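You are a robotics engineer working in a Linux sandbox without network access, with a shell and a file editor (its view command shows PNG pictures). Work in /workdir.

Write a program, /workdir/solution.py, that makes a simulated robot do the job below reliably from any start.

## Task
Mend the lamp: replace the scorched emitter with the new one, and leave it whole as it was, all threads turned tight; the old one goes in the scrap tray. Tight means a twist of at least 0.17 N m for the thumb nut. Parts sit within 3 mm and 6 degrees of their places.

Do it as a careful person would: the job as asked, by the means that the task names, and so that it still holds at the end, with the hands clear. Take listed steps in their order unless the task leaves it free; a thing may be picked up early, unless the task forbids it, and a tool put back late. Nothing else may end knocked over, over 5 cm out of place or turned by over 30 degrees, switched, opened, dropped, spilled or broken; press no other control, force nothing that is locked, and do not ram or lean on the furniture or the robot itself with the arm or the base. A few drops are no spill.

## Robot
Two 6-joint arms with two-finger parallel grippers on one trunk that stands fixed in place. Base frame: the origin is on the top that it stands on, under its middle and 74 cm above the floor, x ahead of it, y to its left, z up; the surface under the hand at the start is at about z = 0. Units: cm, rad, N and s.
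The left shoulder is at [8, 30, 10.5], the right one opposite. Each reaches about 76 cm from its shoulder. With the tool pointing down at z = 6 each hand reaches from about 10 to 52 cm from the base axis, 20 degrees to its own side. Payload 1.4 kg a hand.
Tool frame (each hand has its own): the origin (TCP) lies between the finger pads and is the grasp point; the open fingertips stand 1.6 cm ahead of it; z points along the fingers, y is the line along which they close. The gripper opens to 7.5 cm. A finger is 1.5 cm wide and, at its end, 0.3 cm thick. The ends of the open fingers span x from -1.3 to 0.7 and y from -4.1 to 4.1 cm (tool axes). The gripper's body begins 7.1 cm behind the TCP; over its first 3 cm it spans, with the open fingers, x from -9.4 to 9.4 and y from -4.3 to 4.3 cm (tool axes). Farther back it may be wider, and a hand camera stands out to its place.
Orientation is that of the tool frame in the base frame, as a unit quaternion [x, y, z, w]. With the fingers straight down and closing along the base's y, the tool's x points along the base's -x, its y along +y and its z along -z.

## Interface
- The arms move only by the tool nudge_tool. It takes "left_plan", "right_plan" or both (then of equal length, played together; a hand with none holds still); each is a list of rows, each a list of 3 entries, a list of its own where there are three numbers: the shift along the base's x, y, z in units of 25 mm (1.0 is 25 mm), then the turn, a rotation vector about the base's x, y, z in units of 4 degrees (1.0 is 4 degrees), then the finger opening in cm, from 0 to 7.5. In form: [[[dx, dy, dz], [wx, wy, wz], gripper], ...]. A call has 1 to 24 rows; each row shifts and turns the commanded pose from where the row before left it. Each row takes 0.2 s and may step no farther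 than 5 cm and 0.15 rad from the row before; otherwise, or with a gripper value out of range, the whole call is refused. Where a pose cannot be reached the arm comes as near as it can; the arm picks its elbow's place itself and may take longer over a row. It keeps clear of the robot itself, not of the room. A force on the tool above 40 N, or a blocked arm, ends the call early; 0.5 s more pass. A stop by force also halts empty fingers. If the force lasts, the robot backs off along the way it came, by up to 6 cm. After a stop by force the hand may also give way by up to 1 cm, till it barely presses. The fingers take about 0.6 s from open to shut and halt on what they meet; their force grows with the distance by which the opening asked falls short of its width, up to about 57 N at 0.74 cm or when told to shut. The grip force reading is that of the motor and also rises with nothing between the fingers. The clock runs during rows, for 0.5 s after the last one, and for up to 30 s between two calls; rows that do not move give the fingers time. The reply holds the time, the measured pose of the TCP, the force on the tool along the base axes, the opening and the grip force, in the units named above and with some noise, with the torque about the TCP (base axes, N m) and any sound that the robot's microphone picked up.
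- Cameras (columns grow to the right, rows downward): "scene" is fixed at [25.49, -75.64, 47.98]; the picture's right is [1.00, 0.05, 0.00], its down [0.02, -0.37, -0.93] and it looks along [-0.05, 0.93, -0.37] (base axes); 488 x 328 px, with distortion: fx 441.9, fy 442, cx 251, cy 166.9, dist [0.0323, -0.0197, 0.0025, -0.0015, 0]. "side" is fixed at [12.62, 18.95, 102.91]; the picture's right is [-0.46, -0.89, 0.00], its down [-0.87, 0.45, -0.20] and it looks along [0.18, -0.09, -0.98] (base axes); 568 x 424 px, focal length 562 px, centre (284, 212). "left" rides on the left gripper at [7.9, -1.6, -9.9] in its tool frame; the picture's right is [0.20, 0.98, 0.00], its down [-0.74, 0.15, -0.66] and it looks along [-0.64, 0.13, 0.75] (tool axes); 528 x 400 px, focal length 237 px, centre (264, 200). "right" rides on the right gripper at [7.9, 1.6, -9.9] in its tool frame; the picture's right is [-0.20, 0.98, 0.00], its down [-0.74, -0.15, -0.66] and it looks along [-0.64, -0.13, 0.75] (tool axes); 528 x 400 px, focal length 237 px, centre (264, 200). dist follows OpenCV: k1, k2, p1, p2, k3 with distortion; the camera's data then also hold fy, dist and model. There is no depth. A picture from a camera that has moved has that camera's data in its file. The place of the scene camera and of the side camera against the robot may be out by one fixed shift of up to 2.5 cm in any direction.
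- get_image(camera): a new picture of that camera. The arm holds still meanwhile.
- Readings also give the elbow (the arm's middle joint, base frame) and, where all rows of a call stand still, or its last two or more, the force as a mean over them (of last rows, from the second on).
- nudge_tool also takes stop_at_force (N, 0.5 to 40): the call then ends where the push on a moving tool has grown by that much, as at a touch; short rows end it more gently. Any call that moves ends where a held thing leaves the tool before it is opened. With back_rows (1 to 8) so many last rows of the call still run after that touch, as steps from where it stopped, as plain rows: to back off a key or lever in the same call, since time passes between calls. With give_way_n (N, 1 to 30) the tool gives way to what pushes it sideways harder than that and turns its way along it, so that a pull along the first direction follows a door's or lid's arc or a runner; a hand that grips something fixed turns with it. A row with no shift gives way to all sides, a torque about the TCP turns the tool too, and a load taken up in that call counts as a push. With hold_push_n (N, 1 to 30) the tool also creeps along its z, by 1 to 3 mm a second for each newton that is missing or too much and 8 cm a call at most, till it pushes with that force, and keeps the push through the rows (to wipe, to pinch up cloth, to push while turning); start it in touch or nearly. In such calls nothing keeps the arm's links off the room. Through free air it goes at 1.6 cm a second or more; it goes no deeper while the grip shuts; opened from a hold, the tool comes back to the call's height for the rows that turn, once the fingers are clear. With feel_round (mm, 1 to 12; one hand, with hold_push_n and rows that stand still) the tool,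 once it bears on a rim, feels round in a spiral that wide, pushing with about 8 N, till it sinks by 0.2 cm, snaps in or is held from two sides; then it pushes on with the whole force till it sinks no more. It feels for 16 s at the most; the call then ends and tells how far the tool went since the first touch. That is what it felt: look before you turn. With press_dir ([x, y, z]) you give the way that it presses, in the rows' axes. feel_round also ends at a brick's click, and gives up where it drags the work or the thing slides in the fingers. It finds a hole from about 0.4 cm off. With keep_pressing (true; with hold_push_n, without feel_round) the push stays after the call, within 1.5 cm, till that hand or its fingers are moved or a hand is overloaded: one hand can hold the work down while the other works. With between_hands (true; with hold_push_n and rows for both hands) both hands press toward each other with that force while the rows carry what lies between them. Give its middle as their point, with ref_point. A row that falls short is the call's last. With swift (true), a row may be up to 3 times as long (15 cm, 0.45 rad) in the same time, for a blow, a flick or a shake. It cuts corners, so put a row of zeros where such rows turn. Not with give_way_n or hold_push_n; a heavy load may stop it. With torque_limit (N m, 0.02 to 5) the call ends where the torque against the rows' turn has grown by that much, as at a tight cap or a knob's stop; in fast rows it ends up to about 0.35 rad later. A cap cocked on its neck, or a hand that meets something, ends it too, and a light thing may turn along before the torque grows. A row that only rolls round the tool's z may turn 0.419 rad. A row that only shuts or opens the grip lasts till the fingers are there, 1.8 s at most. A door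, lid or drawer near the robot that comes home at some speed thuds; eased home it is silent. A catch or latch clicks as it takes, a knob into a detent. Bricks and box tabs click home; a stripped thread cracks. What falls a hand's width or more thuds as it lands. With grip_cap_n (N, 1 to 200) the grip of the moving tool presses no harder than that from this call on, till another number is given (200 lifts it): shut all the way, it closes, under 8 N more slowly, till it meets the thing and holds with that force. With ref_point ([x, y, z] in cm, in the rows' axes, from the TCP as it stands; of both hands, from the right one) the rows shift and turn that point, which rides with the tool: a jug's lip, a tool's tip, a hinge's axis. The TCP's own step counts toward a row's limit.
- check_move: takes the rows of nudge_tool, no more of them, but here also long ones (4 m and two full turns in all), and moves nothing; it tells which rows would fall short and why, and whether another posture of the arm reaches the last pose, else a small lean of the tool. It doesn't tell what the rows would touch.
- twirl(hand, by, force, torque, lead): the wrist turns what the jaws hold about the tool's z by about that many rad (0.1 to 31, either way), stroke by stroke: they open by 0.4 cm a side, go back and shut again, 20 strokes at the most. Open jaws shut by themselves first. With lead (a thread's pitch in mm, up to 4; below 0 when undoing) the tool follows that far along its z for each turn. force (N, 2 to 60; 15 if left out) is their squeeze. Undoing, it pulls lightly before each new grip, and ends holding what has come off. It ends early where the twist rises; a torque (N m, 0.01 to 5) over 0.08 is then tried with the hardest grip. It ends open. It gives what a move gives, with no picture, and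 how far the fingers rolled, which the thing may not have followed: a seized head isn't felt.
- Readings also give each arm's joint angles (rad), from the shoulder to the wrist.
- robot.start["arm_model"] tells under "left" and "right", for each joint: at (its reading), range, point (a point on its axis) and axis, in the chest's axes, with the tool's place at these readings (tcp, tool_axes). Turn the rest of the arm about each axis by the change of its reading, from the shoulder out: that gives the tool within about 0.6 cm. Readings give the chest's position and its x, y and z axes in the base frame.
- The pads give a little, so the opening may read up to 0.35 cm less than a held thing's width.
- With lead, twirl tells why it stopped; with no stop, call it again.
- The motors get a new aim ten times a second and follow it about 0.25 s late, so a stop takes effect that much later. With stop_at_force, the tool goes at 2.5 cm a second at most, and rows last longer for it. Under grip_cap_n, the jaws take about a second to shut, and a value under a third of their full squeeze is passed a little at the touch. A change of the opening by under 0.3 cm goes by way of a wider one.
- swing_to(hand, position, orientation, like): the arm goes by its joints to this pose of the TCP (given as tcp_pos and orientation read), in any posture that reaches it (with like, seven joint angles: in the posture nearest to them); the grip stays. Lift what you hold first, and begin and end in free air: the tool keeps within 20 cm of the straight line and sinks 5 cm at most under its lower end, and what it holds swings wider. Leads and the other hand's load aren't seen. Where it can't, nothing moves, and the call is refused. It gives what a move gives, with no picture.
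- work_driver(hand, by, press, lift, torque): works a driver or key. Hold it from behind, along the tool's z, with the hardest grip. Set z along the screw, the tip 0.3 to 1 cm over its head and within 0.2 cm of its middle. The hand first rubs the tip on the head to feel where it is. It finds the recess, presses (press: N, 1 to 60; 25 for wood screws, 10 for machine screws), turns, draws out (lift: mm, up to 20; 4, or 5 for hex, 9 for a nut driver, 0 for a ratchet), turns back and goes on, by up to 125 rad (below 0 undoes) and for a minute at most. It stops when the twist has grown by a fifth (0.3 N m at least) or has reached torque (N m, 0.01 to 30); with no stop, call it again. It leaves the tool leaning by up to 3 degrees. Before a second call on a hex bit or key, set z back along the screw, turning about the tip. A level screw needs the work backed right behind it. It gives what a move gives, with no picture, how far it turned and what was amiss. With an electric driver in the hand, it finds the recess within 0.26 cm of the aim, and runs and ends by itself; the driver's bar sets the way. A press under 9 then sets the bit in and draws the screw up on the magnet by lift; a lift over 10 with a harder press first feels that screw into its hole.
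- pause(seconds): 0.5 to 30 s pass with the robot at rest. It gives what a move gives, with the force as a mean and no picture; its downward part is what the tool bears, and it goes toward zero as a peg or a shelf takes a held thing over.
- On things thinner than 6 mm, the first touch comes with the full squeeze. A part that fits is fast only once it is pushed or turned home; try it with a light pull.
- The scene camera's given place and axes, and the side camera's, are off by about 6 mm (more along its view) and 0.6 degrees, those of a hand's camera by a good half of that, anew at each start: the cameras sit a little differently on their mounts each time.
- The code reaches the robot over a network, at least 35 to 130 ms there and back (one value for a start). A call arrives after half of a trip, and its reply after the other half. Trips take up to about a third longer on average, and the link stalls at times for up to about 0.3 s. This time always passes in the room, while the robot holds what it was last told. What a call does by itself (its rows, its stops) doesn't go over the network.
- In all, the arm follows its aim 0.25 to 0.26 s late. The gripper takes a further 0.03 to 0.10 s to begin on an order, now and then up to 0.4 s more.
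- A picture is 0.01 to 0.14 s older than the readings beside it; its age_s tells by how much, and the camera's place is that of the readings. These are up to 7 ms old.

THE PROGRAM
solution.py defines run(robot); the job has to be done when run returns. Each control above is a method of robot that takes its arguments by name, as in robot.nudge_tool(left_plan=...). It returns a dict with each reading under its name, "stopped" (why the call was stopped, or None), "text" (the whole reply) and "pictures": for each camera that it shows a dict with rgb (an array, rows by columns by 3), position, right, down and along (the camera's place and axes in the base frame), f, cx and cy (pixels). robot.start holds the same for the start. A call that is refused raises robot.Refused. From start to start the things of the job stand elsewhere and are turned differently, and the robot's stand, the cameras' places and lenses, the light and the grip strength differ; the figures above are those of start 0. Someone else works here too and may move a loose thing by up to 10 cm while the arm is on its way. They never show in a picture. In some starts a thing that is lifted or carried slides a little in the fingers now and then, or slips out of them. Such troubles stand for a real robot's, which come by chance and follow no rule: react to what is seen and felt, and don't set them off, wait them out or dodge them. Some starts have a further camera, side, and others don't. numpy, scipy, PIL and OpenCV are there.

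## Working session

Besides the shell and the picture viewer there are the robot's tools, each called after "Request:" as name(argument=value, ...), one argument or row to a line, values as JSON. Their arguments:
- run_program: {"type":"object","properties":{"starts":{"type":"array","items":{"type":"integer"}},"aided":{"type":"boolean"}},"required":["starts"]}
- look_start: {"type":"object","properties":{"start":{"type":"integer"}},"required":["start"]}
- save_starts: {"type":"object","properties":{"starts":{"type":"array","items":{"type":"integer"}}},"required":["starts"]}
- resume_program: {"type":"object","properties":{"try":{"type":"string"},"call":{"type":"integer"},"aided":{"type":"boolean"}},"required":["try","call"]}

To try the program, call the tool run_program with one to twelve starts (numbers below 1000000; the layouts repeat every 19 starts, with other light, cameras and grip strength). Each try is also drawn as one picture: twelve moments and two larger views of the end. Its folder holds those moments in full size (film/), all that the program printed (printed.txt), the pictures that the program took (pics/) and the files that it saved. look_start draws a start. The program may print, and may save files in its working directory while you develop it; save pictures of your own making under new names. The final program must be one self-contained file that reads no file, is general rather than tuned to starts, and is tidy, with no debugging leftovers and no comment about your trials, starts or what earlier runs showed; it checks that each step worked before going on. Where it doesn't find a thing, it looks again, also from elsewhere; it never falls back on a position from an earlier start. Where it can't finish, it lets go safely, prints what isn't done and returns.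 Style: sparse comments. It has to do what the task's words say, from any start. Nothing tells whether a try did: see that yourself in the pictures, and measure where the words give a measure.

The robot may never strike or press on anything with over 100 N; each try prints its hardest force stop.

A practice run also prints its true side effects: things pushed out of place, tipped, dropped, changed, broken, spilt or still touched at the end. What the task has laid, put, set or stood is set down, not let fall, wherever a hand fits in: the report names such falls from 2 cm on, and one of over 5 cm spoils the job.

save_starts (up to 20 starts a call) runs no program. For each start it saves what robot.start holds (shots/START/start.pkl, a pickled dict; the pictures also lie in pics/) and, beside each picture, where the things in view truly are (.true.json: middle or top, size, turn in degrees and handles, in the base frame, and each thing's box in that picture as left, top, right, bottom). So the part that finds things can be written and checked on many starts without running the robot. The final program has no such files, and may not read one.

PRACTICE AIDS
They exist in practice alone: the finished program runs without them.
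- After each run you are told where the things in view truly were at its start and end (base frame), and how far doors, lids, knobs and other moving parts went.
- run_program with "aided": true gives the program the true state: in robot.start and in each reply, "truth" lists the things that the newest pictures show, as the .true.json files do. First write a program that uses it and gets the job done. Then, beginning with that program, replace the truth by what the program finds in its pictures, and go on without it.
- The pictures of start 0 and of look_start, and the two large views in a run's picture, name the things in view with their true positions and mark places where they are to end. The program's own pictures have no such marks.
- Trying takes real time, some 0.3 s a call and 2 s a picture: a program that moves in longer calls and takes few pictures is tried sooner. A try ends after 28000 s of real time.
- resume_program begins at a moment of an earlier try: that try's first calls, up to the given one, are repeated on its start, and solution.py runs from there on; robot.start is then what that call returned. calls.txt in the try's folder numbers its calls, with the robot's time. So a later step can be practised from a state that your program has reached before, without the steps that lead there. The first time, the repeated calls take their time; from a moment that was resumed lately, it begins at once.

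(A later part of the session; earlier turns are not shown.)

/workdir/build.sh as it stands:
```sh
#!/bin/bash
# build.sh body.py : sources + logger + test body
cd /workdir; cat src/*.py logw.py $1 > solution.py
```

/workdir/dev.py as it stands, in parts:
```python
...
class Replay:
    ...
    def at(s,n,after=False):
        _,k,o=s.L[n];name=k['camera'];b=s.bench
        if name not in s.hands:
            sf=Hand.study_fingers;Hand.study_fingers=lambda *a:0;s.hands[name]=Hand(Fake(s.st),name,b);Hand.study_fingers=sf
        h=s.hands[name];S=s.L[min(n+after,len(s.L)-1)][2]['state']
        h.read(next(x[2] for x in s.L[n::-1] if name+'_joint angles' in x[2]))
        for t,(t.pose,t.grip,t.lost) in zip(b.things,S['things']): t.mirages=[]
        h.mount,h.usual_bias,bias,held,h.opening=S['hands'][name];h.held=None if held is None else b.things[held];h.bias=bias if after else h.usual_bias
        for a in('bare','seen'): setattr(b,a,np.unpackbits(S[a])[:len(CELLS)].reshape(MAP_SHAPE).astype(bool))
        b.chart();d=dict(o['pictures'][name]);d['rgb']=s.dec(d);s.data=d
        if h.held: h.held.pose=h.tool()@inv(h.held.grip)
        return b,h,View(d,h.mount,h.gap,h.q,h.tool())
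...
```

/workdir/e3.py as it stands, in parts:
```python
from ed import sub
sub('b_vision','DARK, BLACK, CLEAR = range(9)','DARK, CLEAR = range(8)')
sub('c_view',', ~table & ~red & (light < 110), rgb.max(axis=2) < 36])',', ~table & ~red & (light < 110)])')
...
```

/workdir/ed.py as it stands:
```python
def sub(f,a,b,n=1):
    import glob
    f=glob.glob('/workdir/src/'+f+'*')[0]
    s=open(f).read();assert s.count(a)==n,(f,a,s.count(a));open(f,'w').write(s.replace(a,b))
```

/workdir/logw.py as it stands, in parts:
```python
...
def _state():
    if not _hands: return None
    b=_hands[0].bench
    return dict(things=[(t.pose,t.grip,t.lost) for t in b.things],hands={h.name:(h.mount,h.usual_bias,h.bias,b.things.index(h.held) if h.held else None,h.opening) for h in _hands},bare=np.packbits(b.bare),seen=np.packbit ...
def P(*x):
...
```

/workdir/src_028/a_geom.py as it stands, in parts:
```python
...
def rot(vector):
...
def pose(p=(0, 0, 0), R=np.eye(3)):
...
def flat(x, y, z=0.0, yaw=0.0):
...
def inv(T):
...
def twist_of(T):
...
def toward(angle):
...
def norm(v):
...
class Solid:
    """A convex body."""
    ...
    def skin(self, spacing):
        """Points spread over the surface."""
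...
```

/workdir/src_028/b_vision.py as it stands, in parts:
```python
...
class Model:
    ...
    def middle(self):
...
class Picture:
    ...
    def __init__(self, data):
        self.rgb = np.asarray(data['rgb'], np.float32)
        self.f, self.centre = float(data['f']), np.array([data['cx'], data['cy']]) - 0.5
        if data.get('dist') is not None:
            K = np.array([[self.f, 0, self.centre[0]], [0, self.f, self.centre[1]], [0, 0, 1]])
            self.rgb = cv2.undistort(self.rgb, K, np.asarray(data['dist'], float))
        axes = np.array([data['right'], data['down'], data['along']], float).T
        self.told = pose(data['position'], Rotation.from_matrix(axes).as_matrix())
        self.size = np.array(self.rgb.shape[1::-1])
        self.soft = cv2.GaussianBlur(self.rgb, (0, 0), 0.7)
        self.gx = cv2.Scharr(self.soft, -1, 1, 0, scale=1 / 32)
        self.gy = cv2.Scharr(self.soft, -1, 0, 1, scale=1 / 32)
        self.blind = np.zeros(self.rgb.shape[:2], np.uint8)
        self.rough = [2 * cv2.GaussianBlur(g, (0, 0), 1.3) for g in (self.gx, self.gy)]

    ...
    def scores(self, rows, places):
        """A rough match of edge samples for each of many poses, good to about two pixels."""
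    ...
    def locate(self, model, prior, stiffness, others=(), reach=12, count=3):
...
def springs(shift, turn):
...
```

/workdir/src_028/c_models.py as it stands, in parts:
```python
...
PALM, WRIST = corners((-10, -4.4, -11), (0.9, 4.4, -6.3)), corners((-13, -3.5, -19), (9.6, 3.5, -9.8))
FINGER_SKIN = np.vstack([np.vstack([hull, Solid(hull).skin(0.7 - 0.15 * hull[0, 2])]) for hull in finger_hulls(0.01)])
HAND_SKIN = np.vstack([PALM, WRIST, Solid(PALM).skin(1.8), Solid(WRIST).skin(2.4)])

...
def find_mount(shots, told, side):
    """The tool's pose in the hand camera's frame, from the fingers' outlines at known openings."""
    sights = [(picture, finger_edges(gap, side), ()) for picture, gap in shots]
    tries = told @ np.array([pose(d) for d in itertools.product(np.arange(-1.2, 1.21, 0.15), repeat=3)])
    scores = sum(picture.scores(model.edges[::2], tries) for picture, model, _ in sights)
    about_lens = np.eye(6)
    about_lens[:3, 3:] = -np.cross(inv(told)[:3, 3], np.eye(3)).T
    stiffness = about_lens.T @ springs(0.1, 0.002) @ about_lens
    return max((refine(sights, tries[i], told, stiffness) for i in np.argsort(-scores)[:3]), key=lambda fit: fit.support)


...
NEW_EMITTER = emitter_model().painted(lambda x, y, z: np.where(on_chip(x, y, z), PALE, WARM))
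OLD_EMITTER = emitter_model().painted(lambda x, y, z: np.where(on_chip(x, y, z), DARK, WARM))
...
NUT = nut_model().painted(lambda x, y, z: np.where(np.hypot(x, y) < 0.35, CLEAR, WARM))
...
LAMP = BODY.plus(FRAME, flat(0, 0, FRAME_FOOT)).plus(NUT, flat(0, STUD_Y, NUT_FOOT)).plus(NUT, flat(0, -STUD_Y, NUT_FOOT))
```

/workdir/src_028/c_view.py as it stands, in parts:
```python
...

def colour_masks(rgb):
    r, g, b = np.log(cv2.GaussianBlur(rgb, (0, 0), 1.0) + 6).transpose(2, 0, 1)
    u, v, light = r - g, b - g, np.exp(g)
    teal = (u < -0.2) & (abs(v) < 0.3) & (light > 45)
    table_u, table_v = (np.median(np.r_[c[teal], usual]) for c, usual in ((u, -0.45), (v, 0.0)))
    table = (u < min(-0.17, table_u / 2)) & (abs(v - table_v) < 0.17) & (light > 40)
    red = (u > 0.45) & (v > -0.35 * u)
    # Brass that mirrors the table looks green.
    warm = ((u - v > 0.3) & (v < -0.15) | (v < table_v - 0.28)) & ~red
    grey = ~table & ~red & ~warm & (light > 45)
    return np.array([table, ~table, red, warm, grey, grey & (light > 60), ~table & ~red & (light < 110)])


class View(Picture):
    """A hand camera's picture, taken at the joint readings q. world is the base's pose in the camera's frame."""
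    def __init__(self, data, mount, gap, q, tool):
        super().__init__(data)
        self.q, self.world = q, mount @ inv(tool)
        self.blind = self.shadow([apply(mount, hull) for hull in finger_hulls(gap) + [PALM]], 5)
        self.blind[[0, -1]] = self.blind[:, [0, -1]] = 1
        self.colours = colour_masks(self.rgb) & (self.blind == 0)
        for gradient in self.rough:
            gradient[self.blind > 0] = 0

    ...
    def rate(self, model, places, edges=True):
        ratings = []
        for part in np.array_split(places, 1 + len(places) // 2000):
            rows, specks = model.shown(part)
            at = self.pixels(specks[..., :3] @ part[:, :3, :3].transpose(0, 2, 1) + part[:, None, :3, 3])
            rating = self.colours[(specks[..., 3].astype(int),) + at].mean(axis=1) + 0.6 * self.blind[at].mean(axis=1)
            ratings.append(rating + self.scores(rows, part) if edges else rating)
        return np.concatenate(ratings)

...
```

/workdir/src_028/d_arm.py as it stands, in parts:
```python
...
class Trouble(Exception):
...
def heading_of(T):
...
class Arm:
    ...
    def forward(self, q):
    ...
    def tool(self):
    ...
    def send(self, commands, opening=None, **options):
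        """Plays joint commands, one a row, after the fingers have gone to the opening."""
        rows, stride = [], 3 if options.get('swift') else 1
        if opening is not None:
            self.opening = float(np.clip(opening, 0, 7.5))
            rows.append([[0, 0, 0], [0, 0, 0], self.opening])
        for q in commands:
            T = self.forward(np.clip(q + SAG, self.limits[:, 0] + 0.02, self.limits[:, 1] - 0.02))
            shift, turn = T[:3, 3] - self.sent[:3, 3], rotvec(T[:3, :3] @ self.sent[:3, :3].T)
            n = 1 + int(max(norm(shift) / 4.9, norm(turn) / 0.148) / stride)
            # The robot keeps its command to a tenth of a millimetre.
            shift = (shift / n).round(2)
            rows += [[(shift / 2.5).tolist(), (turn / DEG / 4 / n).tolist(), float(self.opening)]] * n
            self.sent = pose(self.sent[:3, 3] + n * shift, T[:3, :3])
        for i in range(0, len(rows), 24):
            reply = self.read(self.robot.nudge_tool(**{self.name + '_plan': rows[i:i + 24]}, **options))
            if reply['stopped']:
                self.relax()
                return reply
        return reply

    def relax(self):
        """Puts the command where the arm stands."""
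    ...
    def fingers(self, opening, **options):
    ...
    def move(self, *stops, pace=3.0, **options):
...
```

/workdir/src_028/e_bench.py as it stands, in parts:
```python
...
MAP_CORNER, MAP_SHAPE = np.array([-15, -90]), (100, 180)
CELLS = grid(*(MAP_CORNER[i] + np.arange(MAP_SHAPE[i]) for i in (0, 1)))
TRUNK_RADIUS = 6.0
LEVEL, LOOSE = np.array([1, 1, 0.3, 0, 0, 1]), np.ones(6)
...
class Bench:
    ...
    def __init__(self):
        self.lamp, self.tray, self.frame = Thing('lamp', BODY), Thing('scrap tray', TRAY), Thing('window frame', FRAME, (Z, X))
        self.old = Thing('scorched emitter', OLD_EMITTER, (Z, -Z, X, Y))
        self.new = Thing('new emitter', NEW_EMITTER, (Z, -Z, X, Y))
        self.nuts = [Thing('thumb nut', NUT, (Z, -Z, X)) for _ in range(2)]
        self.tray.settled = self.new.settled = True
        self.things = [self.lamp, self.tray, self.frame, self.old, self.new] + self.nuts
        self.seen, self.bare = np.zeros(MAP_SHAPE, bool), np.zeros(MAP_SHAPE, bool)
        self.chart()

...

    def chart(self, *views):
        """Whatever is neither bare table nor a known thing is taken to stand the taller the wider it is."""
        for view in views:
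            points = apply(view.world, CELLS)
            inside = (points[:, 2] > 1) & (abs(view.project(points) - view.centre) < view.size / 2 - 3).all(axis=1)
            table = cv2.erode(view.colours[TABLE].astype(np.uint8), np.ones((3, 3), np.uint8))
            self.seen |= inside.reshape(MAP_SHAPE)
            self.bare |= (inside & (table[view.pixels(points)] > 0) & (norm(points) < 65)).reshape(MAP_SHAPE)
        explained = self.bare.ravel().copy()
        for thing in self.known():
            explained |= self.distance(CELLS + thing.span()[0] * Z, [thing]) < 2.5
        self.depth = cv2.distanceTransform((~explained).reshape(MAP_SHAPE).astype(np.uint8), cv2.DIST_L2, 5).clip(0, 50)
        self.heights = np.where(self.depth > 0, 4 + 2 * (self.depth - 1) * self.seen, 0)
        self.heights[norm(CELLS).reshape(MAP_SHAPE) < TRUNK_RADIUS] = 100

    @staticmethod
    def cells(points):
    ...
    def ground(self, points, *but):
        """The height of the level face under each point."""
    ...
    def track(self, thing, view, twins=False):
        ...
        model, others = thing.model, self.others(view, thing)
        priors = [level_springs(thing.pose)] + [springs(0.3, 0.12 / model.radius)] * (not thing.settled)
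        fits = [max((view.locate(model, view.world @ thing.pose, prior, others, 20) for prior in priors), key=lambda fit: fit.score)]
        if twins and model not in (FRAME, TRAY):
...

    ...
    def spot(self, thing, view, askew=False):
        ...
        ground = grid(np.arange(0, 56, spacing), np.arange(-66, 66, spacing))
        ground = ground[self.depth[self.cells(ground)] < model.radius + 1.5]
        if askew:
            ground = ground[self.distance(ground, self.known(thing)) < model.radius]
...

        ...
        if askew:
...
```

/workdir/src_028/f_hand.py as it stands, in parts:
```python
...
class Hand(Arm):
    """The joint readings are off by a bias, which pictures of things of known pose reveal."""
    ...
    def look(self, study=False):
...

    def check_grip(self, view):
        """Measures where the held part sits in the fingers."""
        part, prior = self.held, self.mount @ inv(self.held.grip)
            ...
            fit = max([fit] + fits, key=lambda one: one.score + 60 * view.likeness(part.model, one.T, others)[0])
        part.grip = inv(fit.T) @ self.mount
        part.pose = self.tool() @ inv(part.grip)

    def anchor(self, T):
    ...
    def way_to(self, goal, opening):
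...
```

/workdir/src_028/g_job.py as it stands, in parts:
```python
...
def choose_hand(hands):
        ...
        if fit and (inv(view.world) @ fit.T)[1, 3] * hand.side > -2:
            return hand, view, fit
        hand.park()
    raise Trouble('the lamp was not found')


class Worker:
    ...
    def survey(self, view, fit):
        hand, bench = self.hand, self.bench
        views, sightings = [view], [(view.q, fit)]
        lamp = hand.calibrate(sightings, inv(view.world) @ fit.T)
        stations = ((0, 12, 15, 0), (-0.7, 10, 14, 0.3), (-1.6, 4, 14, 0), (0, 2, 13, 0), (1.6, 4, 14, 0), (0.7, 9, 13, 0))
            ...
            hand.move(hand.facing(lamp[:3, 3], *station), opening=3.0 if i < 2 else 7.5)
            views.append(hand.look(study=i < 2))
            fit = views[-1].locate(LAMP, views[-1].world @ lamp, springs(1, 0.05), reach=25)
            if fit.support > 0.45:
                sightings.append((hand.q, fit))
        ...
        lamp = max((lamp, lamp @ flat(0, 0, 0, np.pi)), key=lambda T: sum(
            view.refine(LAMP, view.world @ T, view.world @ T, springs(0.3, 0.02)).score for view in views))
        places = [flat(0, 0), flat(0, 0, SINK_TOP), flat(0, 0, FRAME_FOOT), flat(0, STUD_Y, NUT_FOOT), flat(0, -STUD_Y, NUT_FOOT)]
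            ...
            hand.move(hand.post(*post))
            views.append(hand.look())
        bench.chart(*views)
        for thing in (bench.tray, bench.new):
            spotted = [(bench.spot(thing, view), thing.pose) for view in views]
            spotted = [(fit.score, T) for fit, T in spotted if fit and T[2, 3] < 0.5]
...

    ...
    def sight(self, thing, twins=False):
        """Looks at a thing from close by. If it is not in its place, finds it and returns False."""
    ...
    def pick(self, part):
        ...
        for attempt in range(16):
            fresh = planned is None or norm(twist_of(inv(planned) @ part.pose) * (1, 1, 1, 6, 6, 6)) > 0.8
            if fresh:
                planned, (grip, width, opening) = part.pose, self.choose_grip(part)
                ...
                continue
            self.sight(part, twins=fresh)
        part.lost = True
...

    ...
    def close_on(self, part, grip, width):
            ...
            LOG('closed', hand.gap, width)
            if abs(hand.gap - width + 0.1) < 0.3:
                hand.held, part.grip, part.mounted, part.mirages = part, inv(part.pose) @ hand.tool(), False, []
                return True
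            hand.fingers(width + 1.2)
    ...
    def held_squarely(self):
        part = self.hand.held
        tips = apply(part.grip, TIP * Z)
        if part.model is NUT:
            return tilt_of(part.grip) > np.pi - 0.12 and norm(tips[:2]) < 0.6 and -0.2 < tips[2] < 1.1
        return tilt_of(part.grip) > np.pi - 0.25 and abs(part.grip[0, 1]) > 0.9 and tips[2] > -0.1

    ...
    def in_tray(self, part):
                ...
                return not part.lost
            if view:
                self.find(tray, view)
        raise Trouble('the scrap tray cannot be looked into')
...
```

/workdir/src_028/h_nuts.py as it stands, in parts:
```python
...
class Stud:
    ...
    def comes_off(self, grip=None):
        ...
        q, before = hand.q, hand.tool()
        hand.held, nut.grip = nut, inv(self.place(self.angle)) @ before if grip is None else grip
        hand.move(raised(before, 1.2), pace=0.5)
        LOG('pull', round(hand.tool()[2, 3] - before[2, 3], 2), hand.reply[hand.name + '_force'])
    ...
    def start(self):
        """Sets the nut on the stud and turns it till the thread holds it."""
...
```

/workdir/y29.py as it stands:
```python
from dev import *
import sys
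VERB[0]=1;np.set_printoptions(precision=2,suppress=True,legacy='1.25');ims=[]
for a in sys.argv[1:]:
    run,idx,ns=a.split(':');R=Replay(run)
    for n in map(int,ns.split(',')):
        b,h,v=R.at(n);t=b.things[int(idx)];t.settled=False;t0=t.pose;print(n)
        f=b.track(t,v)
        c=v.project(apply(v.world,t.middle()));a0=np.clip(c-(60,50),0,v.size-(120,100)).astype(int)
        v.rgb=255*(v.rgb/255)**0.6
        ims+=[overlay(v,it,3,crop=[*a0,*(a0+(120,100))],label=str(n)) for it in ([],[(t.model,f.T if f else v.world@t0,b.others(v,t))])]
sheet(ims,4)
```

View /workdir/pics/o.png

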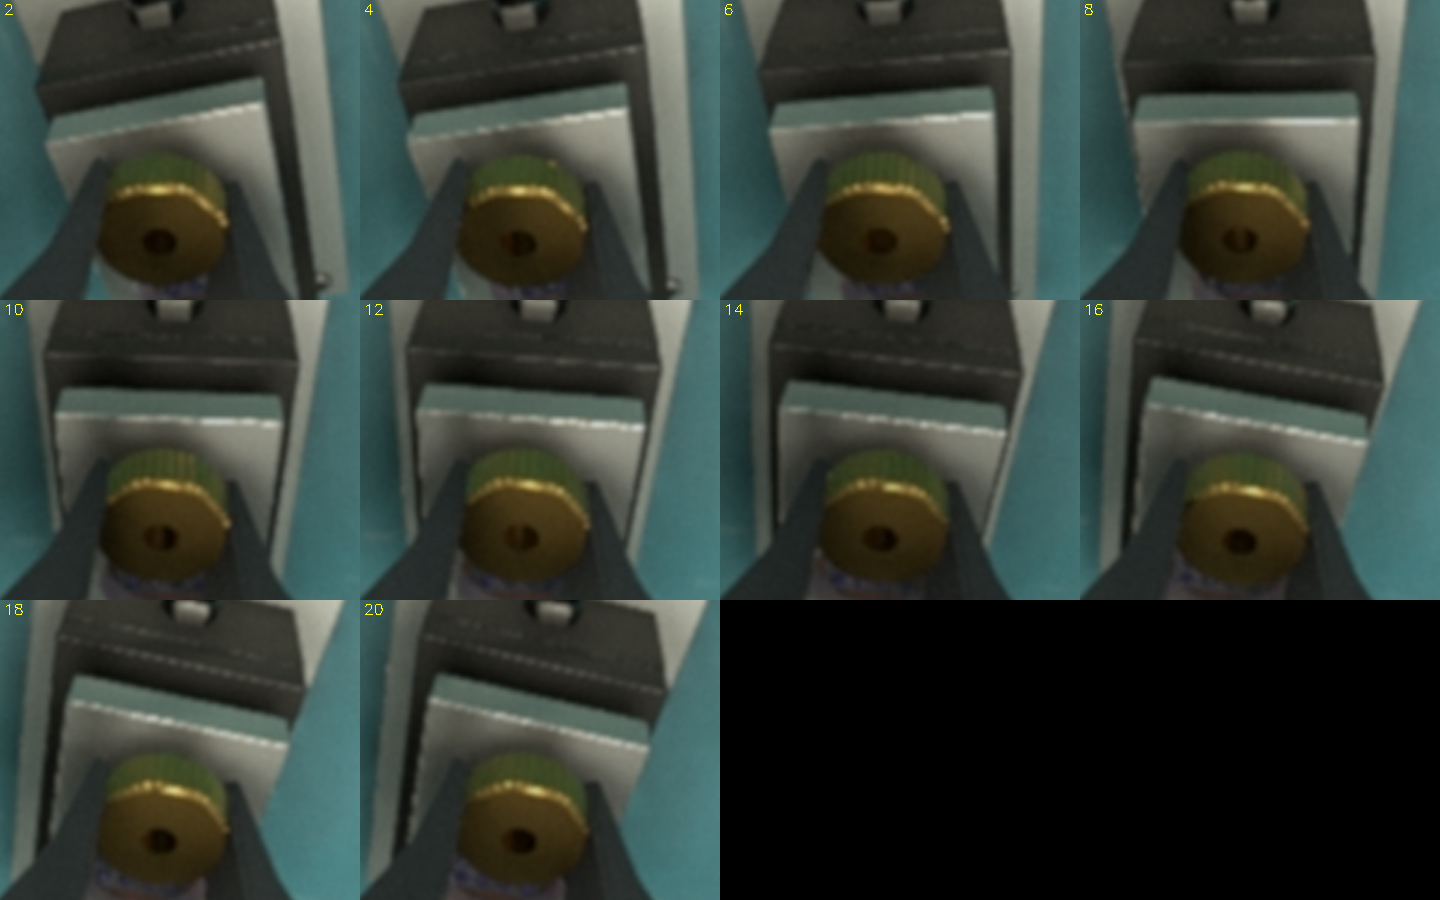

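```bash
cd /workdir && cat runs/02[4578]*/out.txt | awk '$3=="closed"{print $5,$4}' | sort -n | awk '{a[$1]=a[$1]" "$2} END{for(k in a)print k,":",a[k]}' | cut -c1-400; cat > e4.py <<'E'
from ed import sub
# the held nut's turn counts from the hand's heading
sub('f_hand','''        part.grip = inv(fit.T) @ self.mount
        part.pose = self.tool() @ inv(part.grip)
''','''        self.hold(part, inv(fit.T) @ self.mount)
''')
sub('f_hand','''    def check_grip(self, view):
''','''    def hold(self, part, grip):
        """grip is the tool's pose in the part's frame. A nut, being round, is taken to face as the hand does."""
        self.held, part.grip = part, flat(0, 0, 0, -heading_of(grip)) @ grip if part.model is NUT else grip
        part.pose, part.mounted, part.settled, part.mirages = self.tool() @ inv(part.grip), False, False, []

    def check_grip(self, view):
''')
sub('g_job','''            if abs(hand.gap - width + 0.1) < 0.3:
                hand.held, part.grip, part.mounted, part.mirages = part, inv(part.pose) @ hand.tool(), False, []
''','''            if part.model in (OLD_EMITTER, NEW_EMITTER) and min(width, hand.gap) > 3 and (hand.gap > 3.75) != (width > 3.75):
                # The fingers tell an emitter's length from its width better than the picture does.
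                part.pose, width = part.pose @ flat(0, 0, 0, np.pi / 2), 7.6 - width
            if abs(hand.gap - width + 0.1) < 0.3:
                hand.hold(part, inv(part.pose) @ hand.tool())
''')
sub('g_job','''        part = self.hand.held
        grip = part.grip
        if part.model is NUT:
            grip = flat(0, 0, 0, -np.arctan2(grip[1, 1], grip[0, 1])) @ grip
''','''        grip = self.hand.held.grip
''')
sub('h_nuts','''        hand.held, nut.grip = nut, inv(self.place(self.angle)) @ before if grip is None else grip
''','''        hand.hold(nut, inv(self.place(self.angle)) @ before if grip is None else grip)
''')
# white balance
sub('c_view','''def colour_masks(rgb):
    r, g, b = np.log(cv2.GaussianBlur(rgb, (0, 0), 1.0) + 6).transpose(2, 0, 1)
    u, v, light = r - g, b - g, np.exp(g)
    teal = (u < -0.2) & (abs(v) < 0.3) & (light > 45)
    table_u, table_v = (np.median(np.r_[c[teal], usual]) for c, usual in ((u, -0.45), (v, 0.0)))
    table = (u < min(-0.17, table_u / 2)) & (abs(v - table_v) < 0.17) & (light > 40)
''','''def colour_masks(rgb, fingers):
    """The camera's colour cast is taken out roughly by the grey fingers, then by the teal table."""
    r, g, b = np.log(cv2.GaussianBlur(rgb, (0, 0), 1.0) + 6).transpose(2, 0, 1)
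    u, v, light = r - g, b - g, np.exp(g)
    u, v = u - np.median(u[fingers]) - 0.07, v - np.median(v[fingers]) - 0.04
    teal = (u < -0.22) & (abs(v) < 0.25) & (light > 45)
    if teal.mean() > 0.05:
        u, v = u - np.median(u[teal]) - 0.44, v - np.median(v[teal])
    table = (u < -0.22) & (abs(v) < 0.17) & (light > 40)
''')
sub('c_view','(v < table_v - 0.28)','(v < -0.28)')
sub('c_view','colour_masks(self.rgb) &','colour_masks(self.rgb, self.blind > 0) &')
# memory
sub('b_vision','''        self.soft = cv2.GaussianBlur(self.rgb, (0, 0), 0.7)
        self.gx = cv2.Scharr(self.soft, -1, 1, 0, scale=1 / 32)
        self.gy = cv2.Scharr(self.soft, -1, 0, 1, scale=1 / 32)
''','''        soft = cv2.GaussianBlur(self.rgb, (0, 0), 0.7)
        self.gx, self.gy = (cv2.Scharr(soft, -1, dx, 1 - dx, scale=1 / 32) for dx in (1, 0))
''')
sub('c_models','''    scores = sum(picture.scores(model.edges[::2], tries) for picture, model, _ in sights)
''','''    scores = np.concatenate([sum(picture.scores(model.edges[::2], some) for picture, model, _ in sights)
                             for some in np.array_split(tries, 10)])
''')
sub('c_view','''        self.q, self.world = q, mount @ inv(tool)
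''','''        self.shot, self.world = (data, gap, q), mount @ inv(tool)
''')
sub('c_view','len(places) // 2000','len(places) // 800')
sub('g_job','''        views, sightings = [view], [(view.q, fit)]
''','''        shots, sightings = [view.shot], [(hand.q, fit)]

        def views():
            return (View(data, hand.mount, gap, q, hand.forward(q + hand.usual_bias)) for data, gap, q in shots)
''')
sub('g_job','''            views.append(hand.look(study=i < 2))
            fit = views[-1].locate(LAMP, views[-1].world @ lamp, springs(1, 0.05), reach=25)
''','''            view = hand.look(study=i < 2)
            shots.append(view.shot)
            fit = view.locate(LAMP, view.world @ lamp, springs(1, 0.05), reach=25)
''')
sub('g_job','''        for view in views:
            view.world = hand.mount @ inv(hand.forward(view.q + hand.bias))
''','')
sub('g_job','.score for view in views))','.score for view in views()))')
sub('g_job','''            views.append(hand.look())
        bench.chart(*views)
''','''            shots.append(hand.look().shot)
        for view in views():
            bench.chart(view)
''')
sub('g_job','thing.pose) for view in views]','thing.pose) for view in views()]')
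sub('e_bench','def chart(self, *views):','def chart(self, view=None):')
sub('e_bench','''        for view in views:
''','''        if view:
''')
# keep-out
sub('e_bench','''        self.heights[norm(CELLS).reshape(MAP_SHAPE) < TRUNK_RADIUS] = 100
''','''        self.heights[self.fenced] = 100

    def fence(self, place, radius):
        self.fenced |= (norm(CELLS[:, :2] - place) < radius).reshape(MAP_SHAPE)
''')
sub('e_bench','''        self.seen, self.bare = np.zeros(MAP_SHAPE, bool), np.zeros(MAP_SHAPE, bool)
''','''        self.seen, self.bare, self.fenced = np.zeros((3,) + MAP_SHAPE, bool)
        self.fence((0, 0), TRUNK_RADIUS)
''')
sub('e_bench','TRUNK_RADIUS = 6.0','TRUNK_RADIUS, FOOT_RADIUS, ARM_RADIUS = 6.0, 5.0, 13.0')
sub('e_bench','''        ground = ground[self.depth[self.cells(ground)] < model.radius + 1.5]
''','''        ground = ground[((self.depth < model.radius + 1.5) & ~self.fenced)[self.cells(ground)]]
''')
sub('g_job','''            return hand, view, fit
''','''            idle = hands[hand is hands[0]]
            for place in np.linspace(idle.foot, idle.tool()[:2, 3], 5):
                hand.bench.fence(place, ARM_RADIUS)
            hand.bench.fence(hand.foot, FOOT_RADIUS)
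            return hand, view, fit
''')
sub('c_models','''HAND_SKIN = np.vstack([PALM, WRIST, Solid(PALM).skin(1.8), Solid(WRIST).skin(2.4)])''',
'''MOTOR_SWEEP = [(*((-4.4, 0) - 9.5 * toward(angle)), -13.5) for angle in np.linspace(-2.2, 2.2, 13)]
HAND_SKIN = np.vstack([PALM, WRIST, MOTOR_SWEEP, Solid(PALM).skin(1.8), Solid(WRIST).skin(2.4)])''')
sub('d_arm','''            if reply['stopped']:
                self.relax()
                return reply
''','''            stop = reply['stopped'] or ('out of reach' in reply['text'] and 'the arm fell short')
            if stop:
                self.relax()
                return {**reply, 'stopped': stop}
''')
# steadier picking
sub('g_job','''            fresh = planned is None or norm(twist_of(inv(planned) @ part.pose) * (1, 1, 1, 6, 6, 6)) > 0.8
''','''            fresh = planned is None or norm(twist_of(inv(planned) @ part.pose) * (1, 1, 1, 6, 6, 6)) > 0.8 + 0.08 * attempt
''')
sub('g_job','self.sight(part, twins=fresh)','self.sight(part, twins=fresh and attempt < 4)')
sub('e_bench','* (not thing.settled)\n','* (twins and not thing.settled)\n')
E
python3 e4.py; sed -i "s/bare=np.packbits(b.bare),/bare=np.packbits(b.bare),fenced=np.packbits(b.fenced),flags=[(t.mounted,t.settled) for t in b.things],/" logw.py; sed -i "s/for a in('bare','seen'): setattr(b,a,np.unpackbits(S\[a\])/for t,(t.mounted,t.settled) in zip(b.things,S.get('flags',[])): pass\n        for a in {'bare','seen','fenced'}\&set(S): setattr(b,a,np.unpackbits(S[a])/" dev.py; python3 mem.py 028_start214 200; python3 y29.py 028_start215:2:130,148,154,156
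```

```text
4.0 :  3.99
3.6 :  3.53 3.54 3.54 3.54 3.55 3.55 3.55 3.55 3.55 3.55 3.55 3.55 3.55 3.56 3.56 3.56 3.56 3.56 3.56 3.56 3.56 3.56 3.56 3.56 3.56 3.56 3.56 3.56 3.56 3.56 3.56 3.56 3.56 3.56 3.56 3.56 3.57 3.57 3.57 3.57 3.57 3.57 3.57 3.57 3.57 3.57 3.58
4.38 :  4.3 4.3 4.31 4.31 4.31 4.31 4.32 4.32 4.32 4.32 4.32 4.32 4.32 4.32 4.32 4.32 4.32 4.32 4.32 4.32 4.32 4.32 4.32 4.32 4.32 4.32 4.32 4.32 4.32 4.32 4.32 4.32 4.33 4.33 4.33 4.33 4.33 4.33 4.33 4.33 4.34 4.34 4.34 4.34 4.34
2.4 :  2.2 2.2 2.21 2.21 2.22 2.22 2.22 2.22 2.22 2.23 2.23 2.23 2.23 2.24 2.24 2.24 2.24 2.24 2.24 2.24 2.24 2.24 2.24 2.26 2.26 2.26 2.26 2.26 2.26 2.26 2.26 2.26 2.26 2.26 2.26 2.26 2.26 2.27 2.27 2.27 2.27 2.27 2.28 2.28 2.28 2.28 2.28 2.28 2.28
call 0 peak MB 96 cpu 0.7
call 1 peak MB 135 cpu 1.2
call 5 peak MB 158 cpu 3.0
call 7 peak MB 171 cpu 3.4
call 9 peak MB 193 cpu 4.0
call 17 peak MB 211 cpu 5.6
call 25 peak MB 231 cpu 26.9
diverged at 80 31.274411122
cpu 31.274447853
130
judge window frame True 0.84 1.0 0.95 89 [34.95 19.8   6.23] 0
148
154
judge window frame True 0.75 0.9 0.93 83 [34.85 19.71  6.24] 0
156
judge window frame True 0.83 1.0 0.98 85 [34.87 19.67  6.29] 0
```

```bash
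cd /workdir && cat > body_drop.py <<'E'

# practice only: lets the carried part fall now and then, to exercise the recovery
_travel,_persist=Hand.travel,persist;_due=[False];_rng=[]
def _travel2(s,goal,opening=None):
    if s.held and _due[0]:
        r=_rng[0];path=s.way_to(goal,0)
        if path:
            w=np.array([1/(2+norm(T[:2,3]-s.bench.lamp.pose[:2,3])) for T in path])
            for _ in range(20):
                T=path[r.choice(len(path),p=w/w.sum())]
                T=pose(T[:3,3]+np.r_[r.uniform(-2.5,2.5,2),r.uniform(0,1)],T[:3,:3]@rot(r.uniform(-1,1,3)*(.25,.35,.3)))
                p=s.way_to(T,6)
                if p:
                    _due[0]=False;part=s.held;s.move(*p);o=s.opening
                    s.held,part.lost=None,True;s.fingers(s.gap+1.2);s.send([s.q]*5);s.fingers(o)
                    raise Trouble(f'DROPPED the {part.name} at {part.middle()}')
    return _travel(s,goal,opening)
Hand.travel=_travel2
def persist(worker,action,tries=8):
    if not _rng: _rng.append(np.random.default_rng(int(worker.hand.robot.start['pictures']['scene']['rgb'].astype(np.int64).sum())))
    _due[0]=_rng[0].random()<0.6 and tries>3
    return _persist(worker,action,tries)
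def tighten_evenly(studs): pass
LIMIT=2000
E
./build.sh body_drop.py; python3 -c "import solution"
```

```text
(no output)
```

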